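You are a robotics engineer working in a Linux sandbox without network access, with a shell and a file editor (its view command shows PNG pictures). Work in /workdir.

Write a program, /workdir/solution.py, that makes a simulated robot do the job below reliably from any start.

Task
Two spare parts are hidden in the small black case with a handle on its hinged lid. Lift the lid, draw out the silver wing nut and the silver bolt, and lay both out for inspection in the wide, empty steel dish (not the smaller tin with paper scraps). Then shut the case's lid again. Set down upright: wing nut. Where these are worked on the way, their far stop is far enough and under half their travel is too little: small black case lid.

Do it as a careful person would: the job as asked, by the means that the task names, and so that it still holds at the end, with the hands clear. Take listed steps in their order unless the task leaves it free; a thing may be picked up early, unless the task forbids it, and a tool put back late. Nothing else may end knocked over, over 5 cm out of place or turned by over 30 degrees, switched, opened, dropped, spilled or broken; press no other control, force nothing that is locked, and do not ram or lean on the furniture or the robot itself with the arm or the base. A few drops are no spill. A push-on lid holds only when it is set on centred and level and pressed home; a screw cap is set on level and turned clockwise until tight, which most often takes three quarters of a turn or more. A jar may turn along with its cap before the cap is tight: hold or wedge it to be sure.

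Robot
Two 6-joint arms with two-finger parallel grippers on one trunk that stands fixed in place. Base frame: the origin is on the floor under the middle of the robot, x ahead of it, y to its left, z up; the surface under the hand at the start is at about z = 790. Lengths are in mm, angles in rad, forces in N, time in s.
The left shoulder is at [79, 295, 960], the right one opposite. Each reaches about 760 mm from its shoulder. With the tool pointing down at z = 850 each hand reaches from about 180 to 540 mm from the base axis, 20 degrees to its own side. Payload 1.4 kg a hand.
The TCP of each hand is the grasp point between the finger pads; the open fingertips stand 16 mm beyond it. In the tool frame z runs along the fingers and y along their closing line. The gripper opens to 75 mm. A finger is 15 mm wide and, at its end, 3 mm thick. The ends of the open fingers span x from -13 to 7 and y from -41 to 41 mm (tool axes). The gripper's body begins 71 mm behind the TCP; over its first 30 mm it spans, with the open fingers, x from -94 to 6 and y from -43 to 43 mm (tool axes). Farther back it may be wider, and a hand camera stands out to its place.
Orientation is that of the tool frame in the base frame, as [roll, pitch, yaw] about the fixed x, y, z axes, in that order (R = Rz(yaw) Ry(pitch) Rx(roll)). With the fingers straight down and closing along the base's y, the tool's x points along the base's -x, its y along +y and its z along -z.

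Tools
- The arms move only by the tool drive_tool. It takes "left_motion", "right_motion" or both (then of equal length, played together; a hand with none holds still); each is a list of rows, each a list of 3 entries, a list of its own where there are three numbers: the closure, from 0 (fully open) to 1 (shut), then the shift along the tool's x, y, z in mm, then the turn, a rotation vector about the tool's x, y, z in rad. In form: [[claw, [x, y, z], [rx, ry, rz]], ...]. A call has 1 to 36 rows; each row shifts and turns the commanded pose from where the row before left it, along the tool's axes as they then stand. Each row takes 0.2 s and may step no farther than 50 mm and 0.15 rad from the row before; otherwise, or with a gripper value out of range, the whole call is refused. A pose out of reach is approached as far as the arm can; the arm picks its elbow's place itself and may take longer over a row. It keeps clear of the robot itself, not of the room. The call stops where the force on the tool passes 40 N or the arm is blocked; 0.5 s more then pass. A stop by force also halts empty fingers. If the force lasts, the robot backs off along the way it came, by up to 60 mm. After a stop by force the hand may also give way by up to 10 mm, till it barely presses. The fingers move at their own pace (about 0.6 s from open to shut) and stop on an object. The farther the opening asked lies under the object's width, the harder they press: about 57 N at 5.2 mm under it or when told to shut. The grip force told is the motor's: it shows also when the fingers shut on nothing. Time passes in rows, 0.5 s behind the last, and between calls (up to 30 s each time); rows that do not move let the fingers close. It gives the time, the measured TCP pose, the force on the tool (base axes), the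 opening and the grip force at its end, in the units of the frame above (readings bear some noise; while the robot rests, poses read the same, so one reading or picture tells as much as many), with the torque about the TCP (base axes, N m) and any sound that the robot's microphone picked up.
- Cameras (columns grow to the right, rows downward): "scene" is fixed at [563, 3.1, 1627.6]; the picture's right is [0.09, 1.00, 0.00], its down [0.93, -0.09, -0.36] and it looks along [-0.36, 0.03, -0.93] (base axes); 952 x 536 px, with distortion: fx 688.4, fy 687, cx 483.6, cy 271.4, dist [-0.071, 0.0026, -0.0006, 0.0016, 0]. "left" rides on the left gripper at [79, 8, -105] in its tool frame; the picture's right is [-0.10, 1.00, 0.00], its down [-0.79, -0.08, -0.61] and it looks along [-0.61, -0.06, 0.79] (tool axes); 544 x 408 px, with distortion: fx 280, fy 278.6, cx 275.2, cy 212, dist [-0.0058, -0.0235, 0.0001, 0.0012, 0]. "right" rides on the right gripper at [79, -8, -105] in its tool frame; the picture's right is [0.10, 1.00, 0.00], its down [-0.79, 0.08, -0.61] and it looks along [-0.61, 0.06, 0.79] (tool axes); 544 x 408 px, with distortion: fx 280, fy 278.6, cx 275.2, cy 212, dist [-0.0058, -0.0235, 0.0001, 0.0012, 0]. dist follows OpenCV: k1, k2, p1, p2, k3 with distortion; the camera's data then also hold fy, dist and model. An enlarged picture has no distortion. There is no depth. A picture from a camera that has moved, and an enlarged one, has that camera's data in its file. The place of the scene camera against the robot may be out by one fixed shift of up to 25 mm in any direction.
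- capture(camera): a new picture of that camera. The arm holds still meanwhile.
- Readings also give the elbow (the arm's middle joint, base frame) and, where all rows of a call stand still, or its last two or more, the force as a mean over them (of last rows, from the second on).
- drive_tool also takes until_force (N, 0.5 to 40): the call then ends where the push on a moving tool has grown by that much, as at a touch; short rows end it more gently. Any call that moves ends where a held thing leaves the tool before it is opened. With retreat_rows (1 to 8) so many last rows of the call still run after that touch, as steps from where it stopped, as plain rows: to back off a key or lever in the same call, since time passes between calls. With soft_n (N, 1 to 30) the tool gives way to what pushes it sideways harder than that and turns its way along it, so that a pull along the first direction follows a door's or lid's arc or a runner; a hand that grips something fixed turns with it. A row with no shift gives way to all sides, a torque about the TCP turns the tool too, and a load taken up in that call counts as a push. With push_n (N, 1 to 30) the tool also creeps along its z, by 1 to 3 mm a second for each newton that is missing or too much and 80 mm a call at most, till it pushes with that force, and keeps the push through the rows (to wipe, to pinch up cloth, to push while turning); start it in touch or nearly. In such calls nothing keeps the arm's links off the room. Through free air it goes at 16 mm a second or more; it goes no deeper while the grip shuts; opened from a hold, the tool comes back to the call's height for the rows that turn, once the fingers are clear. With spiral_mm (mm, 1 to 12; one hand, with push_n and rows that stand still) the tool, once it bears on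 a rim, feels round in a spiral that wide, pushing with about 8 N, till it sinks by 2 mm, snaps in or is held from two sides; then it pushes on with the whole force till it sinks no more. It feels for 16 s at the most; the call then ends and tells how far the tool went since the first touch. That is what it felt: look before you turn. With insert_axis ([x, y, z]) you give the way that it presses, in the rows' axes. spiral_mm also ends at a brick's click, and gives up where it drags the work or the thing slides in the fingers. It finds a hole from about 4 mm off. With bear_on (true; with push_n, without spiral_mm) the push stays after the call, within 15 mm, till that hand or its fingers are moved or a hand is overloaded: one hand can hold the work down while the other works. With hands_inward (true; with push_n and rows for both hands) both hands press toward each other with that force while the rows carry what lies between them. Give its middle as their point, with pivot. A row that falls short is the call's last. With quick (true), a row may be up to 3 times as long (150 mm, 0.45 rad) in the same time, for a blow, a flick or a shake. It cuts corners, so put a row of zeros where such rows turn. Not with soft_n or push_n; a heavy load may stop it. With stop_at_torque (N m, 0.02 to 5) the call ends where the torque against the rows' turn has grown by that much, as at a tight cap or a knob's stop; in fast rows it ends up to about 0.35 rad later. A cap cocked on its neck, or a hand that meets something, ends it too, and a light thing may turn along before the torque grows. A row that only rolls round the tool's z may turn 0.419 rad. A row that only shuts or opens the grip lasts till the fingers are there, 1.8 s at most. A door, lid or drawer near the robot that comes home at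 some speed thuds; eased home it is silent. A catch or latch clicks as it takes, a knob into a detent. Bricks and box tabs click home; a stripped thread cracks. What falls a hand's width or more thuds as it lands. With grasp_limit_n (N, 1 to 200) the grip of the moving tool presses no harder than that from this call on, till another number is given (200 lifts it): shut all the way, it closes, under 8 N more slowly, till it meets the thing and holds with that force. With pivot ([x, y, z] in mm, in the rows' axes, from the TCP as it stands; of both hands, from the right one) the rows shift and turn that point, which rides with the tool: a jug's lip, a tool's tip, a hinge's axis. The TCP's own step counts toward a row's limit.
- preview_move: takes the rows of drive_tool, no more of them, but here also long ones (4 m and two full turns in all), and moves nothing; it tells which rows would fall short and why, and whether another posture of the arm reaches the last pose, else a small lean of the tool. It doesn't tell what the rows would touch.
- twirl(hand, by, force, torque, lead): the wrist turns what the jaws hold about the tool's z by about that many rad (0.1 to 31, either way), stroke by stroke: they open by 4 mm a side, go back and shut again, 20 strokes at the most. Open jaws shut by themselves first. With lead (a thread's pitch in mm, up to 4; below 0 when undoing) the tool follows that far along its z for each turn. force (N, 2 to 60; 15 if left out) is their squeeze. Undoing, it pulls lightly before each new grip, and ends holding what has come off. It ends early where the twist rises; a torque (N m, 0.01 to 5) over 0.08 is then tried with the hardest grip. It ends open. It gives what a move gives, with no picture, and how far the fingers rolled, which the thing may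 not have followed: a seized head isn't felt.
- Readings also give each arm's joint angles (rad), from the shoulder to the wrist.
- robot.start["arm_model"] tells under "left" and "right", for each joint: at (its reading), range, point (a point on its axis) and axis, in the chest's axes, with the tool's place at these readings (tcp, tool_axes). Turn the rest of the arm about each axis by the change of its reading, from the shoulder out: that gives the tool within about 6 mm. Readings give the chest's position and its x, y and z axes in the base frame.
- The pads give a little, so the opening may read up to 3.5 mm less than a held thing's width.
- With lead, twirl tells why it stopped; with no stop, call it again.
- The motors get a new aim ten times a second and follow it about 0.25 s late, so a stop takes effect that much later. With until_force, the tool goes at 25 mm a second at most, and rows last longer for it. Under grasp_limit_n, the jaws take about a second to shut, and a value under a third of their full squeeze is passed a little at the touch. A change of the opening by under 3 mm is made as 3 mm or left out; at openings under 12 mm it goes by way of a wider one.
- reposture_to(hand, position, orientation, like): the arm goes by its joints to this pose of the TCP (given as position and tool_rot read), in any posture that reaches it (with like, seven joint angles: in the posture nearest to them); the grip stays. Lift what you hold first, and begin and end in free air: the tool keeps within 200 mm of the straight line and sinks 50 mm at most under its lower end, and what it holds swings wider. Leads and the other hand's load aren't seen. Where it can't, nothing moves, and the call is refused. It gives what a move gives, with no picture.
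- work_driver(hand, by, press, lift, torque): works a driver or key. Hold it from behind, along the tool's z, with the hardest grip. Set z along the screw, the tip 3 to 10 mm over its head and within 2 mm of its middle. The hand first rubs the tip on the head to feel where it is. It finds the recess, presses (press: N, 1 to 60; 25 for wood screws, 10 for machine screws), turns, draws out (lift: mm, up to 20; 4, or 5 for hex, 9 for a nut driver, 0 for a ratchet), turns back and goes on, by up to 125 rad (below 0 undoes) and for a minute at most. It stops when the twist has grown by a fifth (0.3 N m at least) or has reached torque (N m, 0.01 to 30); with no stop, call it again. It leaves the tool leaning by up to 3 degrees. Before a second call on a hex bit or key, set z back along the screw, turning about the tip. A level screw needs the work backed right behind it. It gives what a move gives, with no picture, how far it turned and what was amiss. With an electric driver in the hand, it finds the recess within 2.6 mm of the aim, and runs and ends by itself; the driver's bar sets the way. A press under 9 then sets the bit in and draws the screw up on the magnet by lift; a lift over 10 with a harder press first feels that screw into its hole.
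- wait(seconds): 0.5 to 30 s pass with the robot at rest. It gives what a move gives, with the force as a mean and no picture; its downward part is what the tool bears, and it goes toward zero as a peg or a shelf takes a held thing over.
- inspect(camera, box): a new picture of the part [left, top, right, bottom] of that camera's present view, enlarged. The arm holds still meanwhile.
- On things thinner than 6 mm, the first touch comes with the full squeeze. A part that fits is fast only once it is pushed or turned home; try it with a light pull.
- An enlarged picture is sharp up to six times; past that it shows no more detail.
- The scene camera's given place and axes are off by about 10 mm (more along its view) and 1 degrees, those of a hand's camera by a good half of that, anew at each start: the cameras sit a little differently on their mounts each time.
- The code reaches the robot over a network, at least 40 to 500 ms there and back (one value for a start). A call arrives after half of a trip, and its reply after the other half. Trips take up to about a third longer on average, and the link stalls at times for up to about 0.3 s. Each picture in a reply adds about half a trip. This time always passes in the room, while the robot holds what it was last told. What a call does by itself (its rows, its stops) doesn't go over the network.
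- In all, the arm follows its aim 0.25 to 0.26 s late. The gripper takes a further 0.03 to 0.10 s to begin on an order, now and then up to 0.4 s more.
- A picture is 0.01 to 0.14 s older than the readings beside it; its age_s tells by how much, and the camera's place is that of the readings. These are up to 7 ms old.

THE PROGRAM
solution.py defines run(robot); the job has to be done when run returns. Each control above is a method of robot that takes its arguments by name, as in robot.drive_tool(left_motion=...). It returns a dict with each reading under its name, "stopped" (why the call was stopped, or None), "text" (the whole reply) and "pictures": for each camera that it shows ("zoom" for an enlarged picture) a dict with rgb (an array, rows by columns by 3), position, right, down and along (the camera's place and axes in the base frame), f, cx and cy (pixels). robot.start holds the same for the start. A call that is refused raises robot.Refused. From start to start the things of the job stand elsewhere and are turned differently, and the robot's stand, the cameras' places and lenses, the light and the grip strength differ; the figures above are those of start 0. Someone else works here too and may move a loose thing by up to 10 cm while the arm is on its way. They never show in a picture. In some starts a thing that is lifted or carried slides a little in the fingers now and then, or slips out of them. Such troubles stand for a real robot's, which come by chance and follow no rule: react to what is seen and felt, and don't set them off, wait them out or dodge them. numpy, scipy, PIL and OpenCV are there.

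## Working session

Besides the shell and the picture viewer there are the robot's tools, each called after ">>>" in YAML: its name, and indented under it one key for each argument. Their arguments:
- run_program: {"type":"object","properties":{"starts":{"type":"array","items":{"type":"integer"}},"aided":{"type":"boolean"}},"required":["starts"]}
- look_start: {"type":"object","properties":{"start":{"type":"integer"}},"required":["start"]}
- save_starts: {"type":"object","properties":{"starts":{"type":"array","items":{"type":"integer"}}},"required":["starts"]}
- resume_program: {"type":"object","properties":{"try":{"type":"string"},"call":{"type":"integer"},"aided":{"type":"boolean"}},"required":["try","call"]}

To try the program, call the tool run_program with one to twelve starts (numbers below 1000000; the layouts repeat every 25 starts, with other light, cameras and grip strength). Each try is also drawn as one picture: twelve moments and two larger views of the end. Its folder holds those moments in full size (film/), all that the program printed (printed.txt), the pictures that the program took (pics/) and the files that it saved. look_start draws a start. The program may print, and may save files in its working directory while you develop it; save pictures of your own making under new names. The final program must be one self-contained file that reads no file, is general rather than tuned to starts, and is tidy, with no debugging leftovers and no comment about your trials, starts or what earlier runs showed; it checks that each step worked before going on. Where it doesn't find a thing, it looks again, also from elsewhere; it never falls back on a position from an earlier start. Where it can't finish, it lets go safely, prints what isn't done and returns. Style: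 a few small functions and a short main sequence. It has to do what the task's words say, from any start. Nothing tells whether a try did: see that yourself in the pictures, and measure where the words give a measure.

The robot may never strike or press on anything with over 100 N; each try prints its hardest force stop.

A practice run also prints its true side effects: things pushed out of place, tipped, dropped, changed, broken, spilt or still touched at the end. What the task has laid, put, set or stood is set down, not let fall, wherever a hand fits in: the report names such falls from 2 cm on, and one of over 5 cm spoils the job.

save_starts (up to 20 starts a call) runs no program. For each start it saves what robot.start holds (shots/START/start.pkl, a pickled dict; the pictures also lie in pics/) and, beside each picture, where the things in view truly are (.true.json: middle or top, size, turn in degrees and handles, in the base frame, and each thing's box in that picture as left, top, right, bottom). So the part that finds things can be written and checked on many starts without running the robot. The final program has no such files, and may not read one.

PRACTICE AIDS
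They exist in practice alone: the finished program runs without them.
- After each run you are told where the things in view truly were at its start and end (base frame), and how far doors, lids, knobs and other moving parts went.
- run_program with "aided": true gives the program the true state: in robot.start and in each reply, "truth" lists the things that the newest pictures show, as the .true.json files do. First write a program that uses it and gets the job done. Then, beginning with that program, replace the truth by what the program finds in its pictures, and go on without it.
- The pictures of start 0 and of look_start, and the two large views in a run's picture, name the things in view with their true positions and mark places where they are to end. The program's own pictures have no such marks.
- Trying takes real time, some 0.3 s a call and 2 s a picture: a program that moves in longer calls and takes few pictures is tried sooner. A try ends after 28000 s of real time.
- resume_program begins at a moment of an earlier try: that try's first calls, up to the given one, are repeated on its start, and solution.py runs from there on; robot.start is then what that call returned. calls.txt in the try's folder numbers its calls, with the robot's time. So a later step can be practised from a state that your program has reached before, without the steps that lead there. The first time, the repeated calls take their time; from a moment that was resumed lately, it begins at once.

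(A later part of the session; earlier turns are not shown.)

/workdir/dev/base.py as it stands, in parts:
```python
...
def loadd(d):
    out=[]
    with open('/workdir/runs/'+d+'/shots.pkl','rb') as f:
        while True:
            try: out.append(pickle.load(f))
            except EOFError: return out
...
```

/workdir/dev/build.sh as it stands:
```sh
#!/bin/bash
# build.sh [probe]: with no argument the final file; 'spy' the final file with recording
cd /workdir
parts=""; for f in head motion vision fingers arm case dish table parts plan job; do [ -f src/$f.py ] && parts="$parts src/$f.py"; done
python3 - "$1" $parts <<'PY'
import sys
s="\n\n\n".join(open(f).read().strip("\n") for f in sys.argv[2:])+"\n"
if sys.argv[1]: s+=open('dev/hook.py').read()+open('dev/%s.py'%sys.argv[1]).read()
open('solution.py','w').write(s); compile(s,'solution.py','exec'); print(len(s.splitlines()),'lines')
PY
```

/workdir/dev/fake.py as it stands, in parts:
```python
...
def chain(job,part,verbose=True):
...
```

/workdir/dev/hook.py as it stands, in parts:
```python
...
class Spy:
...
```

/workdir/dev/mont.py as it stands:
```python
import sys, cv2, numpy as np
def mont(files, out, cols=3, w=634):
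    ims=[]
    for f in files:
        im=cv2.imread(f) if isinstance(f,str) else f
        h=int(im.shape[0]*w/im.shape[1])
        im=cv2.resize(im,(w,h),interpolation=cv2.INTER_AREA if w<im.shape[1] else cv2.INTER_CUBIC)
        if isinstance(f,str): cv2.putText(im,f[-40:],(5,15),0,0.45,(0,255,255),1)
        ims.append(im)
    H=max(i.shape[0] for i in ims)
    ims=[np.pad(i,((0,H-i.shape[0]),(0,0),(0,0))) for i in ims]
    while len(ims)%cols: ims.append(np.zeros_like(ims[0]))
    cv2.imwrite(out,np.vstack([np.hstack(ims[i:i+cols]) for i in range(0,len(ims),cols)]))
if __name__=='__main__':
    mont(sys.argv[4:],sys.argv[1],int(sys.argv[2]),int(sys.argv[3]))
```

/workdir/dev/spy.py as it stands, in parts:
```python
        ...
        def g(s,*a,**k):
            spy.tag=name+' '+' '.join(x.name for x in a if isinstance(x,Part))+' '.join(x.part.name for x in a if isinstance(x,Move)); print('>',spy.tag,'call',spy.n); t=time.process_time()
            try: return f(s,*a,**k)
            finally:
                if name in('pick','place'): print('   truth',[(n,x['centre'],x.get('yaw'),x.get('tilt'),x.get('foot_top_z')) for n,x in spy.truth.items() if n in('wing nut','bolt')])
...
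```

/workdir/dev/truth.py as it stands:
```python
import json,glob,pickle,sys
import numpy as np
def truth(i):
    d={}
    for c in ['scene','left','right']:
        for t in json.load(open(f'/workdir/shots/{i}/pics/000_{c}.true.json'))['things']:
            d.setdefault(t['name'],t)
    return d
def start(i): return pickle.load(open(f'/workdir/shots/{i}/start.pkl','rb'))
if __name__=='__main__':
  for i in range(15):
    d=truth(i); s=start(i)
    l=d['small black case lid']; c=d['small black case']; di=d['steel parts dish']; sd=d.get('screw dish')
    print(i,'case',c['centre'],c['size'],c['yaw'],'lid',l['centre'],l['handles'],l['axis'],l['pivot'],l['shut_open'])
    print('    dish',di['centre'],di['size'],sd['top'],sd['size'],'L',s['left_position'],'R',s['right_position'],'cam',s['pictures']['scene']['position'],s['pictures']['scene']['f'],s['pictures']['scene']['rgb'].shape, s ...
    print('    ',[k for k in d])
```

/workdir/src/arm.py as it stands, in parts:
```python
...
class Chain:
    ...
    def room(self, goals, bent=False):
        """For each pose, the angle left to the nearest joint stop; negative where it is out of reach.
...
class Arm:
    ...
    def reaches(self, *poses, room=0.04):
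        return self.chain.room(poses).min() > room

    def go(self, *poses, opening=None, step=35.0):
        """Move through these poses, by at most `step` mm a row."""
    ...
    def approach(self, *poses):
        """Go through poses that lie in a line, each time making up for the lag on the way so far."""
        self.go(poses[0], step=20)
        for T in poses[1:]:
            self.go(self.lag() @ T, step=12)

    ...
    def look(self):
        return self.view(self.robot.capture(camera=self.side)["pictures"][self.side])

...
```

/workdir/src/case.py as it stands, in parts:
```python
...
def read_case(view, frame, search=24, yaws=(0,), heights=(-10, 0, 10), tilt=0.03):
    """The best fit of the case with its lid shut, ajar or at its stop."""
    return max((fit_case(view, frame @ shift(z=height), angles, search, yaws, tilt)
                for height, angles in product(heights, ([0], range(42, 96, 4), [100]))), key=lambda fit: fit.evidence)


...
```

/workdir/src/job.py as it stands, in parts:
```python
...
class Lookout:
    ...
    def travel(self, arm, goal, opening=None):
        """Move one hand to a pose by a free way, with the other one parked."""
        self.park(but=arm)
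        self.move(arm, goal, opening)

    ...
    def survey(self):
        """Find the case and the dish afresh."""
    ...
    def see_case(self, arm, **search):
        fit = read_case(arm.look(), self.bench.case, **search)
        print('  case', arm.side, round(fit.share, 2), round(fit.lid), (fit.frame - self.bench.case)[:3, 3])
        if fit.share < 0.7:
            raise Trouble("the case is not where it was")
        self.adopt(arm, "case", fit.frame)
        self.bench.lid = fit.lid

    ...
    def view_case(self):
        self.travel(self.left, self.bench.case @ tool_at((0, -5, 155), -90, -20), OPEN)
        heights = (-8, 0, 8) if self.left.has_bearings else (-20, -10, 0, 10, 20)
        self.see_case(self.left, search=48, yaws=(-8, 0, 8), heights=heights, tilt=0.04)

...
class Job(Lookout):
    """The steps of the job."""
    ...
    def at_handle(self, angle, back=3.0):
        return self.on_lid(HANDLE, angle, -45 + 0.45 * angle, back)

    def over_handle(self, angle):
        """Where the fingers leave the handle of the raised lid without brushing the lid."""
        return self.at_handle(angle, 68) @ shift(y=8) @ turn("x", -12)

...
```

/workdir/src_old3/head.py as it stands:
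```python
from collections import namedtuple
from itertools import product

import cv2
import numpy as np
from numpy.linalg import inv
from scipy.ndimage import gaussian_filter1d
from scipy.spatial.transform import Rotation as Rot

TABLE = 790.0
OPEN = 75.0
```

>>> run_program:
  starts: [2,7,25,29]
  aided: true

```text
start 2: the program ran to its end; ended at 165 s after 104 calls; force stops 0; side effects: none; picture: runs/020_start2/film.png
truly, at the start (base frame, mm): small black case lid middle [451.0, 150.0, 835.0], turned to -0.0 degrees (shut 0.0, open 100.0); screw dish top [410.0, -122.0, 804.0], turned -172.0 degrees; steel parts dish middle [410.0, -122.0, 811.0], turned -172.0 degrees; small black case middle [450.0, 150.0, 808.0], turned -90.0 degrees; short white plate middle [615.0, 380.0, 795.0], turned 1.0 degrees; batch card middle [615.0, 90.0, 791.0], turned -87.0 degrees; liner paper wad middle [610.0, -191.0, 801.0]; scrap tin middle [630.0, -200.0, 820.0], turned -90.0 degrees
truly, at the end (base frame, mm): small black case lid middle [466.0, 149.0, 835.0], turned to -0.0 degrees (shut 0.0, open 100.0); wing nut middle [404.0, -106.0, 814.0], turned -39.0 degrees; screw dish top [410.0, -122.0, 804.0], turned -172.0 degrees; bolt middle [392.0, -138.0, 813.0], turned -40.0 degrees; small black case middle [466.0, 149.0, 808.0], turned -88.0 degrees; steel parts dish middle [410.0, -122.0, 811.0], turned -172.0 degrees
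truly, parts that move: small black case lid turns from 0 (shut) to 100 (open) degrees: -0 at the start, -0 to 100 on the way, -0 at the end
   [call 93 heard: thud]
Done.
cpu 17

start 7: the program ran to its end; ended at 2007 s after 1137 calls; force stops 0; side effects: none; picture: runs/020_start7/film.png
truly, at the start (base frame, mm): small black case lid middle [451.0, 100.0, 835.0], turned to -0.0 degrees (shut 0.0, open 100.0); screw dish top [435.0, -217.0, 804.0], turned -121.0 degrees; small black case middle [450.0, 100.0, 808.0], turned -90.0 degrees; steel parts dish middle [435.0, -217.0, 811.0], turned -121.0 degrees; short white plate middle [615.0, 330.0, 795.0], turned 1.0 degrees; batch card middle [615.0, 40.0, 791.0], turned -87.0 degrees; liner paper wad middle [610.0, -241.0, 801.0]
truly, at the end (base frame, mm): small black case lid middle [483.0, 89.0, 835.0], turned to -0.0 degrees (shut 0.0, open 100.0); screw dish top [435.0, -217.0, 804.0], turned -121.0 degrees; steel parts dish middle [435.0, -217.0, 811.0], turned -121.0 degrees
truly, parts that move: small black case lid turns from 0 (shut) to 100 (open) degrees: -0 at the start, -0 to 66.6 on the way, -0 at the end; start button slides from 0 (shut) to 5 (open) mm: -0 at the start, -0 to -0 on the way, -0 at the end
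d: thud]
   [call 745 heard: thud]
Trouble: the lid does not stay open.
   [call 759 heard: thud]
   [call 771 heard: thud]
   [call 783 heard: thud]
   [call 795 heard: thud]
Trouble: the lid does not stay open.
   [call 809 heard: thud]
   [call 821 heard: thud]
Trouble: the left arm does not reach [541.  98. 946.].
Trouble: the left arm does not reach [537.  96. 930.].
   [call 833 heard: thud]
Trouble: the case is not where it was.
Trouble: the left arm does not reach [548.  95. 881.].
Trouble: the left arm does not reach [549.  94. 880.].
Trouble: the left arm does not reach [549.  95. 881.].
Trouble: the left arm does not reach [549.  95. 881.].
Trouble: the left arm does not reach [551.  94. 881.].
Trouble: the left arm does not reach [541.  98. 946.].
Trouble: the left arm does not reach [536.  96. 930.].
Trouble: the left arm does not reach [536.  96. 930.].
Trouble: the left arm does not reach [536.  96. 930.].
Trouble: the left arm does not reach [536.  96. 930.].
Trouble: the left arm does not reach [536.  96. 930.].
   [call 902 heard: thud]
Trouble: the case is not where it was.
Trouble: the left arm does not reach [547.  95. 881.].
Trouble: the left arm does not reach [546.  95. 881.].
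Trouble: the left arm does not reach [545.  94. 881.].
Trouble: the left arm does not reach [546.  94. 880.].
Trouble: the left arm does not reach [540.  99. 945.].
   [call 955 heard: thud]
Trouble: the left arm does not reach [548.  93. 880.].
Trouble: the left arm does not reach [549.  93. 881.].
Trouble: the left arm does not reach [548.  93. 880.].
Trouble: the left arm does not reach [549.  93. 880.].
Trouble: the left arm does not reach [549.  92. 880.].
Trouble: the left arm does not reach [550.  93. 880.].
Trouble: the left arm does not reach [543.  89. 881.].
Trouble: the left arm does not reach [544.  89. 880.].
Trouble: the left arm does not reach [544.  88. 880.].
Trouble: the left arm does not reach [544.  88. 880.].
Trouble: the left arm does not reach [544.  88. 880.].
Trouble: the left arm does not reach [544.  89. 880.].
Trouble: the left arm does not reach [545.  89. 880.].
Trouble: the left arm does not reach [544.  88. 880.].
Trouble: the left arm does not reach [544.  89. 880.].
Trouble: the left arm does not reach [545.  90. 880.].
Trouble: the left arm does not reach [545.  89. 880.].
Trouble: the left arm does not reach [544.  89. 880.].
Not done: the wing nut is not laid out in the dish; the bolt is not laid out in the dish.
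cpu 292

start 25: the program ran to its end; ended at 176 s after 101 calls; force stops 0; side effects: none; picture: runs/020_start25/film.png
truly, at the start (base frame, mm): small black case lid middle [400.0, 100.0, 835.0], turned to -0.0 degrees (shut 0.0, open 100.0); screw dish top [397.0, -94.0, 804.0], turned -150.0 degrees; steel parts dish middle [397.0, -94.0, 811.0], turned -150.0 degrees; small black case middle [400.0, 100.0, 808.0], turned -90.0 degrees; short white plate middle [565.0, 330.0, 795.0], turned 1.0 degrees; batch card middle [565.0, 40.0, 791.0], turned -87.0 degrees; scrap tin middle [580.0, -250.0, 820.0], turned -90.0 degrees
truly, at the end (base frame, mm): small black case lid middle [417.0, 100.0, 835.0], turned to -0.0 degrees (shut 0.0, open 100.0); wing nut middle [392.0, -102.0, 814.0], turned -59.0 degrees; screw dish top [397.0, -94.0, 804.0], turned -150.0 degrees; bolt middle [377.0, -121.0, 813.0], turned -40.0 degrees; short white plate middle [565.0, 330.0, 795.0], turned 1.0 degrees; steel parts dish middle [397.0, -94.0, 811.0], turned -150.0 degrees; small black case middle [417.0, 100.0, 808.0], turned -89.0 degrees
truly, parts that move: small black case lid turns from 0 (shut) to 100 (open) degrees: -0 at the start, -0 to 100 on the way, -0 at the end; start button slides from 0 (shut) to 5 (open) mm: -0 at the start, -0 to -0 on the way, -0 at the end
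   [call 89 heard: thud]
Done.
cpu 21

start 29: the program ran to its end; ended at 198 s after 129 calls; force stops 0; side effects: none; picture: runs/020_start29/film.png
truly, at the start (base frame, mm): small black case lid middle [401.0, 100.0, 835.0], turned to -0.0 degrees (shut 0.0, open 100.0); screw dish top [417.0, -208.0, 804.0], turned -84.0 degrees; small black case middle [400.0, 100.0, 808.0], turned -90.0 degrees; steel parts dish middle [417.0, -208.0, 811.0], turned -84.0 degrees; batch card middle [565.0, 40.0, 791.0], turned -87.0 degrees; short white plate middle [565.0, 330.0, 795.0], turned 1.0 degrees; liner paper wad middle [560.0, -241.0, 801.0]; scrap tin middle [580.0, -250.0, 820.0], turned -90.0 degrees; liner paper wad middle [578.0, -270.0, 803.0]; liner paper wad middle [599.0, -243.0, 799.0]
truly, at the end (base frame, mm): small black case lid middle [416.0, 98.0, 835.0], turned to -0.0 degrees (shut 0.0, open 100.0); wing nut middle [400.0, -194.0, 814.0], turned -55.0 degrees; screw dish top [417.0, -208.0, 804.0], turned -84.0 degrees; bolt middle [427.0, -231.0, 813.0], turned 22.0 degrees; steel parts dish middle [417.0, -208.0, 811.0], turned -84.0 degrees; short white plate middle [565.0, 330.0, 795.0], turned 1.0 degrees; small black case middle [416.0, 98.0, 808.0], turned -90.0 degrees
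truly, parts that move: small black case lid turns from 0 (shut) to 100 (open) degrees: -0 at the start, -0 to 100 on the way, -0 at the end
Done.
cpu 27
```

```bash
cd /workdir && head -40 runs/020_start7/log.txt | cut -c1-150; echo; for k in 2 25; do grep -v 'truth\|part \|touch\|miss\|grip\|lifted' runs/020_start$k/log.txt | cut -c1-130; done
```

```text
> survey  call 0
> locate wing nut call 3
> view_case  call 3
  case left 1.0 0 [ 26.3 -39.5  14.6]
> raise_by_handle  call 5
  case left 1.0 0 [-10.5  -0.    8.1]
   [call 13 heard: thud]
> swing_by_edge  call 13
  case left 1.0 0 [13.7 -2.  -7.1]
> view_case  call 15
  case left 1.0 0 [-0.3 -0.4 -1.6]
> raise_by_handle  call 17
  case left 1.0 0 [-13.8   2.3   7.9]
   [call 25 heard: thud]
> swing_by_edge  call 25
  case left 1.0 0 [14.3 -1.7 -6.3]
> view_case  call 27
  case left 0.99 0 [-0.7 -0.8 -1.5]
> raise_by_handle  call 29
  case left 1.0 0 [-13.7   2.1   9.1]
   [call 37 heard: thud]
> swing_by_edge  call 37
  case left 1.0 0 [14.4 -1.1 -7.9]
> view_case  call 39
  case left 0.99 0 [-0.7 -1.1 -1.2]
> raise_by_handle  call 41
  case left 1.0 0 [-13.2   2.4   8.5]
   [call 49 heard: thud]
> swing_by_edge  call 49
  case left 1.0 0 [13.7 -2.3 -6.8]
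Trouble: the lid does not stay open.
> survey  call 51
> locate wing nut call 53
> view_case  call 53
  case left 1.0 0 [ 27.9 -40.2  -0.9]
> raise_by_handle  call 55
  case left 1.0 0 [-12.2   1.3   7.9]
   [call 63 heard: thud]
> swing_by_edge  call 63
  case left 1.0 0 [13.4 -3.1 -6.7]

> survey  call 0
> locate wing nut call 3
> view_case  call 3
  case left 1.0 0 [ 14.8 -22.6   2.3]
> raise_by_handle  call 5
  case left 1.0 0 [ 0.3 -0.2  0.8]
> swing_by_edge  call 13
  case left 0.94 75 [ 1.2  0.  -1.8]
> view_case  call 18
  case left 0.99 100 [0.3 0.2 0.6]
grasp wing nut left (0, 0, 5) [175.6  24.9  -1.9] [385.4 -86.1] 0
> pick wing nut call 22
  case left 0.95 100 [ 2.6  3.2 -0.2]
> place  call 40
  dish left 0.89 [-5.   0.8  3.7]
grasp bolt left (3, 0, 6) [175.6  24.9  -1.9] [ 369.7 -118. ] 0
> pick bolt call 51
  case left 0.89 100 [ 6.   1.2 -0.6]
> place  call 69
  dish left 0.94 [-0.8 -1.3 -0.1]
> view_case  call 80
  case left 0.92 100 [ 6.7 -4.3 -4. ]
> swing_by_edge  call 82
  case left 0.98 100 [-0.3  2.8 -0.1]
> view_case  call 87
  case left 0.97 76 [-1.2 -3.3  0.4]
> lower_by_handle  call 89
   [call 93 heard: thud]
> view_case  call 96
  case left 0.99 0 [1.3 1.3 1.5]
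> review  call 98
> view_dish  call 98
  dish right 0.96 [ 18.1 -16.    0.7]
Done.
cpu 17
> survey  call 0
> locate wing nut call 3
> view_case  call 3
  case left 1.0 0 [-5.2 -5.2  3.1]
> raise_by_handle  call 5
  case left 1.0 0 [-4.2  1.8  2.3]
> swing_by_edge  call 13
  case left 0.83 69 [ 5.3 -3.4 -5. ]
> view_case  call 18
  case left 0.98 100 [0.4 1.4 3.6]
grasp wing nut left (0, 0, 5) [175.9  15.   -1.1] [378.1 -82.4] 0
> pick wing nut call 22
  case left 0.92 100 [ 1.5  5.  -1.8]
> place  call 40
  dish left 0.88 [-1.1  1.1  3.3]
grasp bolt left (3, 0, 6) [175.9  15.   -1.1] [ 376.8 -124.5] 0
> pick bolt call 51
  case left 0.8 100 [7.3 1.8 1.1]
> place  call 65
  dish left 0.99 [ 0.4 -1.7 -3.1]
> view_case  call 76
  case left 0.98 100 [ 8.4 -4.1 -0.8]
> swing_by_edge  call 78
  case left 0.96 100 [0.3 1.8 0.6]
> view_case  call 83
  case left 0.95 79 [-1.8 -3.6 -0.9]
> lower_by_handle  call 85
   [call 89 heard: thud]
> view_case  call 92
  case left 1.0 0 [1.2 0.9 1.5]
> review  call 94
> view_dish  call 94
  dish right 0.97 [-4.   6.5 -0.5]
Done.
cpu 21
```

```bash
cd /workdir/dev && cat > tr.py <<'E'
from base import *
S=loadd(sys.argv[1])
for i,s in enumerate(S):
    if i<int(sys.argv[2]) or i>int(sys.argv[3]): continue
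    t=s['truth']; g=lambda n:(t[n]['centre'],t[n].get('yaw'),t[n].get('tilt')) if n in t else None
    print(i,s['call'],s['tag'],s['cam'],s['tool'][:3,3].round(1) if 'tool' in s else '',(s['aim']-s['tool'])[:3,3].round(1) if 'tool' in s else '',g('small black case'),g('wing nut'),g('bolt'))
E
python3 tr.py 020_start2 6 20; grep 'touch\|miss' ../runs/020_start{2,25,29}/log.txt
```

```text
6 22 view_case  left [439.7 164.  940.2] [-2.7 -1.5  4.3] ([451.0, 150.0, 808.0], -90.0, 0) ([451.0, 115.0, 804.0], -90.0, 0) ([451.0, 180.0, 803.0], -90.0, 0)
7 24 pick wing nut left [434.3 136.9 873. ] [-0.1 -1.5 -4.7] ([451.0, 150.0, 808.0], -90.0, 0) ([451.0, 115.0, 804.0], -90.0, 0) ([451.0, 180.0, 803.0], -90.0, 0)
8 25 pick wing nut left [434.3 136.9 873.2] [-0.1 -1.5 -4.7] ([451.0, 150.0, 808.0], -90.0, 0) ([451.0, 115.0, 804.0], -90.0, 0) ([451.0, 180.0, 803.0], -90.0, 0)
9 29 pick wing nut left [434.4 140.1 837.2] [-0.5  0.2 -6.1] ([451.0, 150.0, 808.0], -90.0, 0) ([451.0, 115.0, 804.0], -90.0, 0) ([451.0, 180.0, 803.0], -90.0, 0)
10 38 pick wing nut left [437.9 142.  812.6] [ -1.   -0.2 -13.5] ([451.0, 150.0, 808.0], -90.0, 0) ([451.0, 115.0, 803.0], -90.0, 0) ([451.0, 180.0, 803.0], -90.0, 0)
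11 42 place  left [381.3 -80.8 872.4] [-1.1 -0.9 -3.8] ([458.0, 150.0, 808.0], -87.0, 0) ([406.0, -104.0, 861.0], -39.0, 2) ([456.0, 180.0, 803.0], -88.0, 0)
12 51 place  left [372.6 -75.4 858. ] [ 1.9 -3.1 10.5] ([458.0, 150.0, 808.0], -87.0, 0) ([404.0, -106.0, 814.0], -39.0, 0) ([456.0, 180.0, 803.0], -88.0, 0)
13 53 pick bolt left [432.5 208.1 862.1] [ 4.5 -2.4  6.1] ([458.0, 150.0, 808.0], -87.0, 0) ([404.0, -106.0, 814.0], -39.0, 0) ([456.0, 180.0, 803.0], -88.0, 0)
14 54 pick bolt left [432.5 208.1 862.7] [ 4.5 -2.4  6.1] ([458.0, 150.0, 808.0], -87.0, 0) ([404.0, -106.0, 814.0], -39.0, 0) ([456.0, 180.0, 803.0], -88.0, 0)
15 58 pick bolt left [440.5 207.4 833.8] [-0.9 -1.1 -5.4] ([458.0, 150.0, 808.0], -87.0, 0) ([404.0, -106.0, 814.0], -39.0, 0) ([456.0, 180.0, 803.0], -88.0, 0)
16 67 pick bolt left [445.4 208.7 808.9] [ -3.   -0.7 -14.4] ([458.0, 150.0, 808.0], -87.0, 0) ([404.0, -106.0, 814.0], -39.0, 0) ([456.0, 180.0, 803.0], -88.0, 0)
17 71 place  left [ 361.1 -108.6  871. ] [ 2.4 -2.2 -2.5] ([465.0, 149.0, 808.0], -89.0, 0) ([404.0, -106.0, 814.0], -39.0, 0) ([387.0, -132.0, 861.0], -40.0, 4)
18 80 place  left [ 361.8 -109.1  859.4] [ 1.9 -4.2  9.1] ([465.0, 149.0, 808.0], -89.0, 0) ([404.0, -106.0, 814.0], -39.0, 0) ([392.0, -138.0, 813.0], -40.0, 0)
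19 82 view_case  left [441.9 166.7 942.5] [1.4 1.5 2.6] ([465.0, 149.0, 808.0], -89.0, 0) ([404.0, -106.0, 814.0], -39.0, 0) ([392.0, -138.0, 813.0], -40.0, 0)
20 84 swing_by_edge  left [496.  167.  946.9] [ 2.6 -0.4 -1.8] ([465.0, 149.0, 808.0], -89.0, 0) ([404.0, -106.0, 814.0], -39.0, 0) ([392.0, -138.0, 813.0], -40.0, 0)
../runs/020_start2/log.txt:  touch -1.1 reading [0.1 0.3 1.2]
../runs/020_start2/log.txt:  miss [-3.4  0.9  4. ]
../runs/020_start2/log.txt:  touched -0.4 [-3.9 -2.3  2.3] 11.3
../runs/020_start2/log.txt:  touch -1.6 reading [-0.7  3.   2.4]
../runs/020_start2/log.txt:  touched 0.1 [-4.2 -0.8  1.9] 8.2
../runs/020_start25/log.txt:  touch -1.1 reading [ 0.2 -0.1  1.1]
../runs/020_start25/log.txt:  miss [-2.2  0.7  0.9]
../runs/020_start25/log.txt:  touched 1.5 [-1.7  0.6 -1.1] 11.3
../runs/020_start25/log.txt:  touch -2.1 reading [0.4 0.8 2.2]
../runs/020_start25/log.txt:  miss [-0.8  1.9  0.3]
../runs/020_start25/log.txt:  touched 1.0 [-1.6 -0.4 -0.5] 8.3
../runs/020_start29/log.txt:  touch -2.9 reading [1.3 0.5 2.6]
../runs/020_start29/log.txt:  miss [-0.5  1.3  1.7]
../runs/020_start29/log.txt:  touched -0.2 [-1.7 -0.5  1.4] 11.2
../runs/020_start29/log.txt:  touch -2.1 reading [-0.6  1.   2.2]
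../runs/020_start29/log.txt:  miss [-1.3  0.9  1.1]
../runs/020_start29/log.txt:  touched 0.5 [ 1.4 -2.9 -0.6] 8.4
../runs/020_start29/log.txt:  touch 0.5 reading [-0.7  0.6 -0.5]
../runs/020_start29/log.txt:  miss [-1.2  0.6 -0.3]
../runs/020_start29/log.txt:  touched -1.3 [1.1 0.6 1.2] 8.4
```

```bash
cd /workdir
cat > dev/probe.py <<'E'
def run(robot):
    self=job=Job(Spy(robot)); job.survey(); job.view_case(); arm=job.left
    self.travel(arm, self.at_handle(0, 50), 34)
    self.see_case(arm, heights=(-7, 0, 7), tilt=0.02)
    arm.approach(self.at_handle(0, 18), self.at_handle(0))
    arm.go(opening=16)
    arm.go(*[self.at_handle(a) for a in range(5, 60, 5)])
    for a in (60,70,78,84,90):
        if not arm.reaches(self.at_handle(a)): print('unreachable',a); break
        arm.go(self.at_handle(a),step=8); v=arm.look(); t=self.robot.truth
        f=read_case(v,self.bench.case,heights=(-7,0,7),tilt=.02)
        print(a,'lid',t['small black case lid']['now'],t['small black case']['centre'],t['small black case']['tilt'],'fit %.2f'%f.share,round(f.lid),(f.frame-self.bench.case)[:3,3],'room %.2f %.2f'%tuple(arm.chain.room([self.at_handle(a),self.over_handle(a)])))
E
dev/build.sh probe
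```

```text
1470 lines
```

>>> run_program:
  starts: [7,28]
  aided: true

```text
start 7: the program ran to its end; ended at 36 s after 21 calls; force stops 0; side effects: parts case lid is still touched; picture: runs/021_start7/film.png
truly, at the start (base frame, mm): small black case lid middle [451.0, 100.0, 835.0], turned to -0.0 degrees (shut 0.0, open 100.0); screw dish top [435.0, -217.0, 804.0], turned -121.0 degrees; small black case middle [450.0, 100.0, 808.0], turned -90.0 degrees; steel parts dish middle [435.0, -217.0, 811.0], turned -121.0 degrees; short white plate middle [615.0, 330.0, 795.0], turned 1.0 degrees; batch card middle [615.0, 40.0, 791.0], turned -87.0 degrees; liner paper wad middle [610.0, -241.0, 801.0]
truly, at the end (base frame, mm): small black case lid middle [485.0, 100.0, 867.0], turned to 69.9 degrees (shut 0.0, open 100.0); wing nut middle [450.0, 65.0, 804.0], turned -90.0 degrees; screw dish top [435.0, -217.0, 804.0], turned -121.0 degrees; bolt middle [450.0, 130.0, 803.0], turned -90.0 degrees; small black case middle [450.0, 100.0, 808.0], turned -90.0 degrees; batch card middle [615.0, 40.0, 791.0], turned -87.0 degrees; rubber stamp middle [760.0, 80.0, 829.0], turned -90.0 degrees; ink pad middle [760.0, -20.0, 798.0], turned -90.0 degrees; short white plate middle [615.0, 330.0, 795.0], turned 1.0 degrees; tampon bundle middle [814.0, 184.0, 849.0], turned 50.0 degrees; steel parts dish middle [435.0, -217.0, 811.0], turned -121.0 degrees; copper lid middle [840.0, 190.0, 928.0], turned -78.0 degrees; clear jar middle [840.0, 190.0, 861.0], turned -78.0 degrees; tampon bundle middle [858.0, 170.0, 849.0], turned -90.0 degrees; tampon bundle middle [848.0, 215.0, 849.0], turned -20.0 degrees; liner paper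 wad middle [610.0, -241.0, 801.0]
truly, parts that move: small black case lid turns from 0 (shut) to 100 (open) degrees: -0 at the start, -0 to 69.9 on the way, 69.9 at the end
  case left 1.0 0 [ 26.8 -40.2  14.9]
  case left 1.0 0 [-11.5   0.8   7.4]
60 lid 50.5 [450.0, 100.0, 808.0] 0 fit 0.98 50 [ 13.    4.2 -13.5] room 0.70 0.83
70 lid 58.4 [450.0, 100.0, 808.0] 0 fit 0.99 56 [ 13.9   4.6 -16.4] room 0.56 0.69
78 lid 65.0 [450.0, 100.0, 808.0] 0 fit 0.98 64 [ 15.3   5.2 -18.1] room 0.43 0.58
84 lid 69.2 [450.0, 100.0, 808.0] 0 fit 0.78 0 [28.4  6.2 -6.6] room 0.32 0.49
90 lid 69.9 [450.0, 100.0, 808.0] 0 fit 1.00 64 [ 29.6  -3.5 -12. ] room 0.19 0.39

start 28: the program ran to its end; ended at 31 s after 19 calls; force stops 0; side effects: parts case lid is still touched; picture: runs/021_start28/film.png
truly, at the start (base frame, mm): small black case lid middle [451.0, 100.0, 835.0], turned to -0.0 degrees (shut 0.0, open 100.0); screw dish top [415.0, -115.0, 804.0], turned 88.0 degrees; steel parts dish middle [415.0, -115.0, 811.0], turned 88.0 degrees; small black case middle [450.0, 100.0, 808.0], turned -90.0 degrees; batch card middle [615.0, 40.0, 791.0], turned -87.0 degrees; short white plate middle [615.0, 330.0, 795.0], turned 1.0 degrees; liner paper wad middle [610.0, -241.0, 801.0]; scrap tin middle [630.0, -250.0, 820.0], turned -90.0 degrees; liner paper wad middle [628.0, -270.0, 803.0]
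truly, at the end (base frame, mm): small black case lid middle [490.0, 100.0, 868.0], turned to 76.2 degrees (shut 0.0, open 100.0); wing nut middle [451.0, 65.0, 804.0], turned -90.0 degrees; screw dish top [415.0, -115.0, 804.0], turned 88.0 degrees; bolt middle [451.0, 130.0, 803.0], turned -90.0 degrees; small black case middle [451.0, 100.0, 808.0], turned -90.0 degrees; batch card middle [615.0, 40.0, 791.0], turned -87.0 degrees; rubber stamp middle [760.0, 80.0, 829.0], turned -90.0 degrees; steel parts dish middle [415.0, -115.0, 811.0], turned 88.0 degrees; ink pad middle [760.0, -20.0, 798.0], turned -90.0 degrees; short white plate middle [615.0, 330.0, 795.0], turned 1.0 degrees; tampon bundle middle [814.0, 184.0, 849.0], turned 50.0 degrees; copper lid middle [840.0, 190.0, 928.0], turned -78.0 degrees; clear jar middle [840.0, 190.0, 861.0], turned -78.0 degrees; tampon bundle middle [858.0, 170.0, 849.0], turned -90.0 degrees; tampon bundle middle [848.0, 215.0, 849.0], turned -20.0 degrees; liner paper wad middle [610.0, -241.0, 801.0]
truly, parts that move: small black case lid turns from 0 (shut) to 100 (open) degrees: -0 at the start, -0 to 76.2 on the way, 76.2 at the end
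  case left 1.0 0 [ 7.8 12.8  5.6]
  case left 0.99 0 [-3.9 -0.3  4.5]
60 lid 54.4 [450.0, 100.0, 808.0] 0 fit 0.95 54 [ 4.9  5.7 -6.2] room 0.63 0.77
70 lid 63.3 [450.0, 100.0, 808.0] 0 fit 0.95 63 [ 5.5  5.8 -7. ] room 0.48 0.63
78 lid 71.5 [450.0, 100.0, 808.0] 0 fit 0.93 71 [ 5.7  6.1 -7.3] room 0.33 0.50
84 lid 76.2 [451.0, 100.0, 808.0] 0 fit 0.93 76 [ 6.1  6.5 -8.2] room 0.20 0.40
unreachable 90
```

```bash
cd /workdir && wc -l src/*.py && cat dev/build.sh && cat src/head.py src/motion.py src/arm.py
```

```text
  158 src/arm.py
  108 src/case.py
   67 src/dish.py
   42 src/fingers.py
   12 src/head.py
  438 src/job.py
   72 src/motion.py
  105 src/parts.py
  216 src/plan.py
   30 src/table.py
  163 src/vision.py
 1411 total
#!/bin/bash
# build.sh [probe]: with no argument the final file; 'spy' the final file with recording
cd /workdir
parts=""; for f in head motion vision fingers arm case dish table parts plan job; do [ -f src/$f.py ] && parts="$parts src/$f.py"; done
python3 - "$1" $parts <<'PY'
import sys
s="\n\n\n".join(open(f).read().strip("\n") for f in sys.argv[2:])+"\n"
if sys.argv[1]: s+=open('dev/hook.py').read()+open('dev/%s.py'%sys.argv[1]).read()
open('solution.py','w').write(s); compile(s,'solution.py','exec'); print(len(s.splitlines()),'lines')
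PY
from collections import namedtuple
from functools import lru_cache, partial
from itertools import product

import cv2
import numpy as np
from numpy.linalg import inv
from scipy.ndimage import gaussian_filter1d
from scipy.spatial.transform import Rotation as Rot

TABLE = 790.0
OPEN = 75.0
# ---------------------------------------------------------------- poses

DOWN = np.diag([-1.0, 1.0, -1.0])


def turn(axis, degrees):
    """Pose that turns about one axis."""
    return pose(rotation=Rot.from_euler(axis, degrees, degrees=True).as_matrix())


def pose(position=(0, 0, 0), rotation=np.eye(3)):
    T = np.eye(4)
    T[:3, :3], T[:3, 3] = rotation, position
    return T


def shift(x=0.0, y=0.0, z=0.0):
    return pose((x, y, z))


def twist(v):
    """Pose from a shift and a rotation vector."""
    return pose(v[:3], Rot.from_rotvec(v[3:6]).as_matrix())


def apply(T, points):
    """Points moved by a pose, or by each of several poses."""
    offset = T[:3, 3] if T.ndim == 2 else T[..., None, :3, 3]
    return np.asarray(points, float) @ np.swapaxes(T[..., :3, :3], -1, -2) + offset


def rotvec(R):
    return cv2.Rodrigues(np.ascontiguousarray(R))[0].ravel()


def heading(T):
    """Degrees by which a frame's x axis is turned about the vertical."""
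    return float(np.degrees(np.arctan2(T[1, 0], T[0, 0])))


def apart(A, B):
    """Distance between two poses, with a radian counted as 100 mm."""
    return np.linalg.norm(A[:3, 3] - B[:3, 3]) + 100 * np.linalg.norm(rotvec(A[:3, :3].T @ B[:3, :3]))


def level(T, z):
    """A frame set upright at a height."""
    return shift(T[0, 3], T[1, 3], z) @ turn("z", heading(T))


def tool_at(position, yaw=0.0, pitch=0.0):
    """Tool pointing down, turned by yaw about z, then leaned by pitch about y."""
    return pose(position) @ turn("y", pitch) @ turn("z", yaw) @ pose(rotation=DOWN)


def above(tool, height):
    """A tool pose raised along the plane of its finger pads."""
    up = np.array([0, 0, 1]) - tool[2, 1] * tool[:3, 1]
    return shift(*height * up / up[2]) @ tool


def between(A, B, step=30.0, angle=0.12):
    """Evenly spaced poses from behind A up to B."""
    way, spin = B[:3, 3] - A[:3, 3], Rot.from_matrix(A[:3, :3].T @ B[:3, :3]).as_rotvec()
    n = int(max(1, np.ceil(np.linalg.norm(way) / step), np.ceil(np.linalg.norm(spin) / angle)))
    return [pose(A[:3, 3] + way * k / n, A[:3, :3] @ Rot.from_rotvec(spin * k / n).as_matrix())
            for k in range(1, n + 1)]


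def through(poses, step=30.0):
    """The poses with evenly spaced ones between them."""
    return [poses[0]] + [T for A, B in zip(poses, poses[1:]) for T in between(A, B, step)]
# ---------------------------------------------------------------- arms

class Trouble(Exception):
    """A step did not work out."""


class Chain:
    """Kinematics of one arm, to keep every command inside the joints' ranges."""

    def __init__(self, start, side):
        model = start["arm_model"][side]
        chest = pose(start["chest position"], np.array(start["chest axes"]).T)
        used = [i for i, (low, high) in enumerate(model["range"]) if high > low]
        axes = np.array(model["axis"])[used] @ chest[:3, :3].T
        self.axes = axes / np.linalg.norm(axes, axis=1)[:, None]
        self.points = apply(chest, model["point"])[used]
        self.zero = np.array(model["at"])[used]
        self.low, self.high = np.array(model["range"])[used].T
        self.tool = chest @ pose(model["tcp"], Rot.from_matrix(np.array(model["tool_axes"]).T).as_matrix())

    def forward(self, q):
        """Tool poses and Jacobians for rows of joint angles."""
        T, axes, points = np.tile(np.eye(4), (len(q), 1, 1)), [], []
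        for axis, point, angles in zip(self.axes, self.points, (q - self.zero).T):
            axes.append(T[:, :3, :3] @ axis)
            points.append(T[:, :3, :3] @ point + T[:, :3, 3])
            R = Rot.from_rotvec(np.outer(angles, axis)).as_matrix()
            T[:, :3, 3] = points[-1] - T[:, :3, :3] @ R @ point
            T[:, :3, :3] = T[:, :3, :3] @ R
        T, axes = T @ self.tool, np.stack(axes, 1)
        return T, np.concatenate([np.cross(axes, T[:, None, :3, 3] - np.stack(points, 1)), 200 * axes], 2)

    def room(self, goals, bent=False):
        """For each pose, the angle left to the nearest joint stop; negative where it is out of reach.

        With `bent`, an elbow near full stretch counts as being near a stop.
        """
        goals = np.reshape(goals, (-1, 4, 4))
        q = np.tile(self.zero, (len(goals), 1))
        for _ in range(16):
            T, J = self.forward(q)
            spin = Rot.from_matrix(goals[:, :3, :3] @ T[:, :3, :3].transpose(0, 2, 1)).as_rotvec()
            miss = np.c_[goals[:, :3, 3] - T[:, :3, 3], 200 * spin]
            step = np.linalg.solve(J @ J.transpose(0, 2, 1) + 25 * np.eye(6), J @ miss[..., None])[..., 0]
            q += step / np.maximum(1, 2 * np.abs(step).max(axis=1, keepdims=True))
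        room = np.minimum(q - self.low, self.high - q).min(axis=1)
        if bent:
            room = np.minimum(room, 0.4 * (q[:, 2] - 0.55))
        return np.where(np.linalg.norm(miss, axis=1) < 1, room, -1.0)


class Arm:
    """One arm with its hand and hand camera."""

    def __init__(self, robot, side):
        self.robot, self.side, self.chain = robot, side, Chain(robot.start, side)
        self.offset, self.has_bearings = np.zeros(3), False
        self.note(robot.start)
        self.aim, self.asked = self.tool, OPEN
        self.calibrate(robot.start["pictures"][side])

    def note(self, reply):
        rotation = Rot.from_euler("xyz", reply[self.side + "_tool_rot"]).as_matrix()
        self.tool = pose(reply[self.side + "_position"] + self.offset, rotation)
        self.opening = reply[self.side + "_opening"]

    def rebase(self, way):
        """Correct the arm's idea of where it is by a shift."""
        self.offset, self.has_bearings = self.offset + way, True
        self.tool, self.aim, self.chain.tool = (shift(*way) @ T for T in (self.tool, self.aim, self.chain.tool))
        self.chain.points += way

    def calibrate(self, picture):
        self.lens = View(picture)
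        self.lens.tool = self.tool
        self.mount, share = fit_mount(self.lens, self.opening)
        return share

    def outward(self, point):
        """Level direction from the shoulder to a point."""
        way = point[:2] - self.chain.points[0][:2]
        return way / np.linalg.norm(way)

    def facing(self, point, lean=15.0):
        """Tool at a point with its wrist straight, leaning outward."""
        x, y = self.outward(point)
        return pose(point) @ turn("z", np.degrees(np.arctan2(y, x))) @ tool_at((0, 0, 0), 0, -lean)

    def reaches(self, *poses, room=0.04):
        return self.chain.room(poses).min() > room

    def go(self, *poses, opening=None, step=35.0):
        """Move through these poses, by at most `step` mm a row."""
        path = through([self.aim, *(poses or [self.aim])], step)
        if poses and not self.reaches(*path[1:], room=min(0.01, self.chain.room(self.aim)[0] - 0.01)):
            raise Trouble(f"the {self.side} arm does not reach {path[-1][:3, 3].round()}")
        self.asked = self.asked if opening is None else opening
        steps = [inv(A) @ B for A, B in zip(path, path[1:])]
        rows = [[1 - self.asked / OPEN, D[:3, 3].tolist(), rotvec(D[:3, :3]).tolist()] for D in steps]
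        for first in range(0, len(rows), 36):
            reply = self.robot.drive_tool(**{self.side + "_motion": rows[first:first + 36]})
            self.note(reply)
            if reply["stopped"]:
                self.aim = min(through(path[first:first + 37], 1.0), key=lambda T: apart(T, self.tool))
                raise Trouble(f"the {self.side} arm was stopped: {reply['stopped']}")
        self.aim = path[-1]

    def lag(self):
        """The shift that makes up for how far the tool trails its command."""
        return shift(*(self.aim[:3, 3] - self.tool[:3, 3]))

    def approach(self, *poses):
        """Go through poses that lie in a line, each time making up for the lag on the way so far."""
        self.go(poses[0], step=20)
        for T in poses[1:]:
            self.go(self.lag() @ T, step=12)

    def settle(self, goal, within=1.0):
        """Bring the tool's reading to a pose, but for its height, against the joints' friction."""
        for _ in range(5):
            self.go(self.lag() @ goal, step=12)
            miss = self.tool[:3, 3] - goal[:3, 3]
            if np.linalg.norm(miss * (1, 1, 0.3)) < within:
                return

    def sink(self, goal, heights):
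        for height in heights:
            self.go(self.lag() @ above(goal, height), step=12)

    def touch_down(self, goal):
        """Lower the tool from just above a pose until it stops following; returns how far above the pose that is."""
        free = self.lag()[2, 3]
        self.sink(goal, (17, 10))
        lag = self.lag()
        for depth in (9, 15, 21, 27):
            self.go(lag @ above(goal, -depth), step=6)
            if self.lag()[2, 3] < free - 6:
                return self.tool[2, 3] - goal[2, 3]
        raise Trouble("the hand felt no surface under it")

    def view(self, picture):
        view = View(picture)
        view.tool, view.camera = self.tool, self.tool @ self.mount
        hide_hand(view, self.opening)
        return view

    def look(self):
        return self.view(self.robot.capture(camera=self.side)["pictures"][self.side])

    def zoom(self, point, half):
        """An enlarged picture that reaches this many mm around a point."""
        self.lens.camera = self.tool @ self.mount
        (u, v), pixels = self.lens.project(point), max(36.0, half * self.lens.scale(point))
        rows, columns = self.lens.grey.shape
        pixels = min(pixels, rows / 2)
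        u, v = np.clip(u, pixels * 4 / 3, columns - pixels * 4 / 3), np.clip(v, pixels, rows - pixels)
        box = [int(u - pixels * 4 / 3), int(v - pixels), int(u + pixels * 4 / 3), int(v + pixels)]
        return self.view(self.robot.inspect(camera=self.side, box=box)["pictures"]["zoom"])
```

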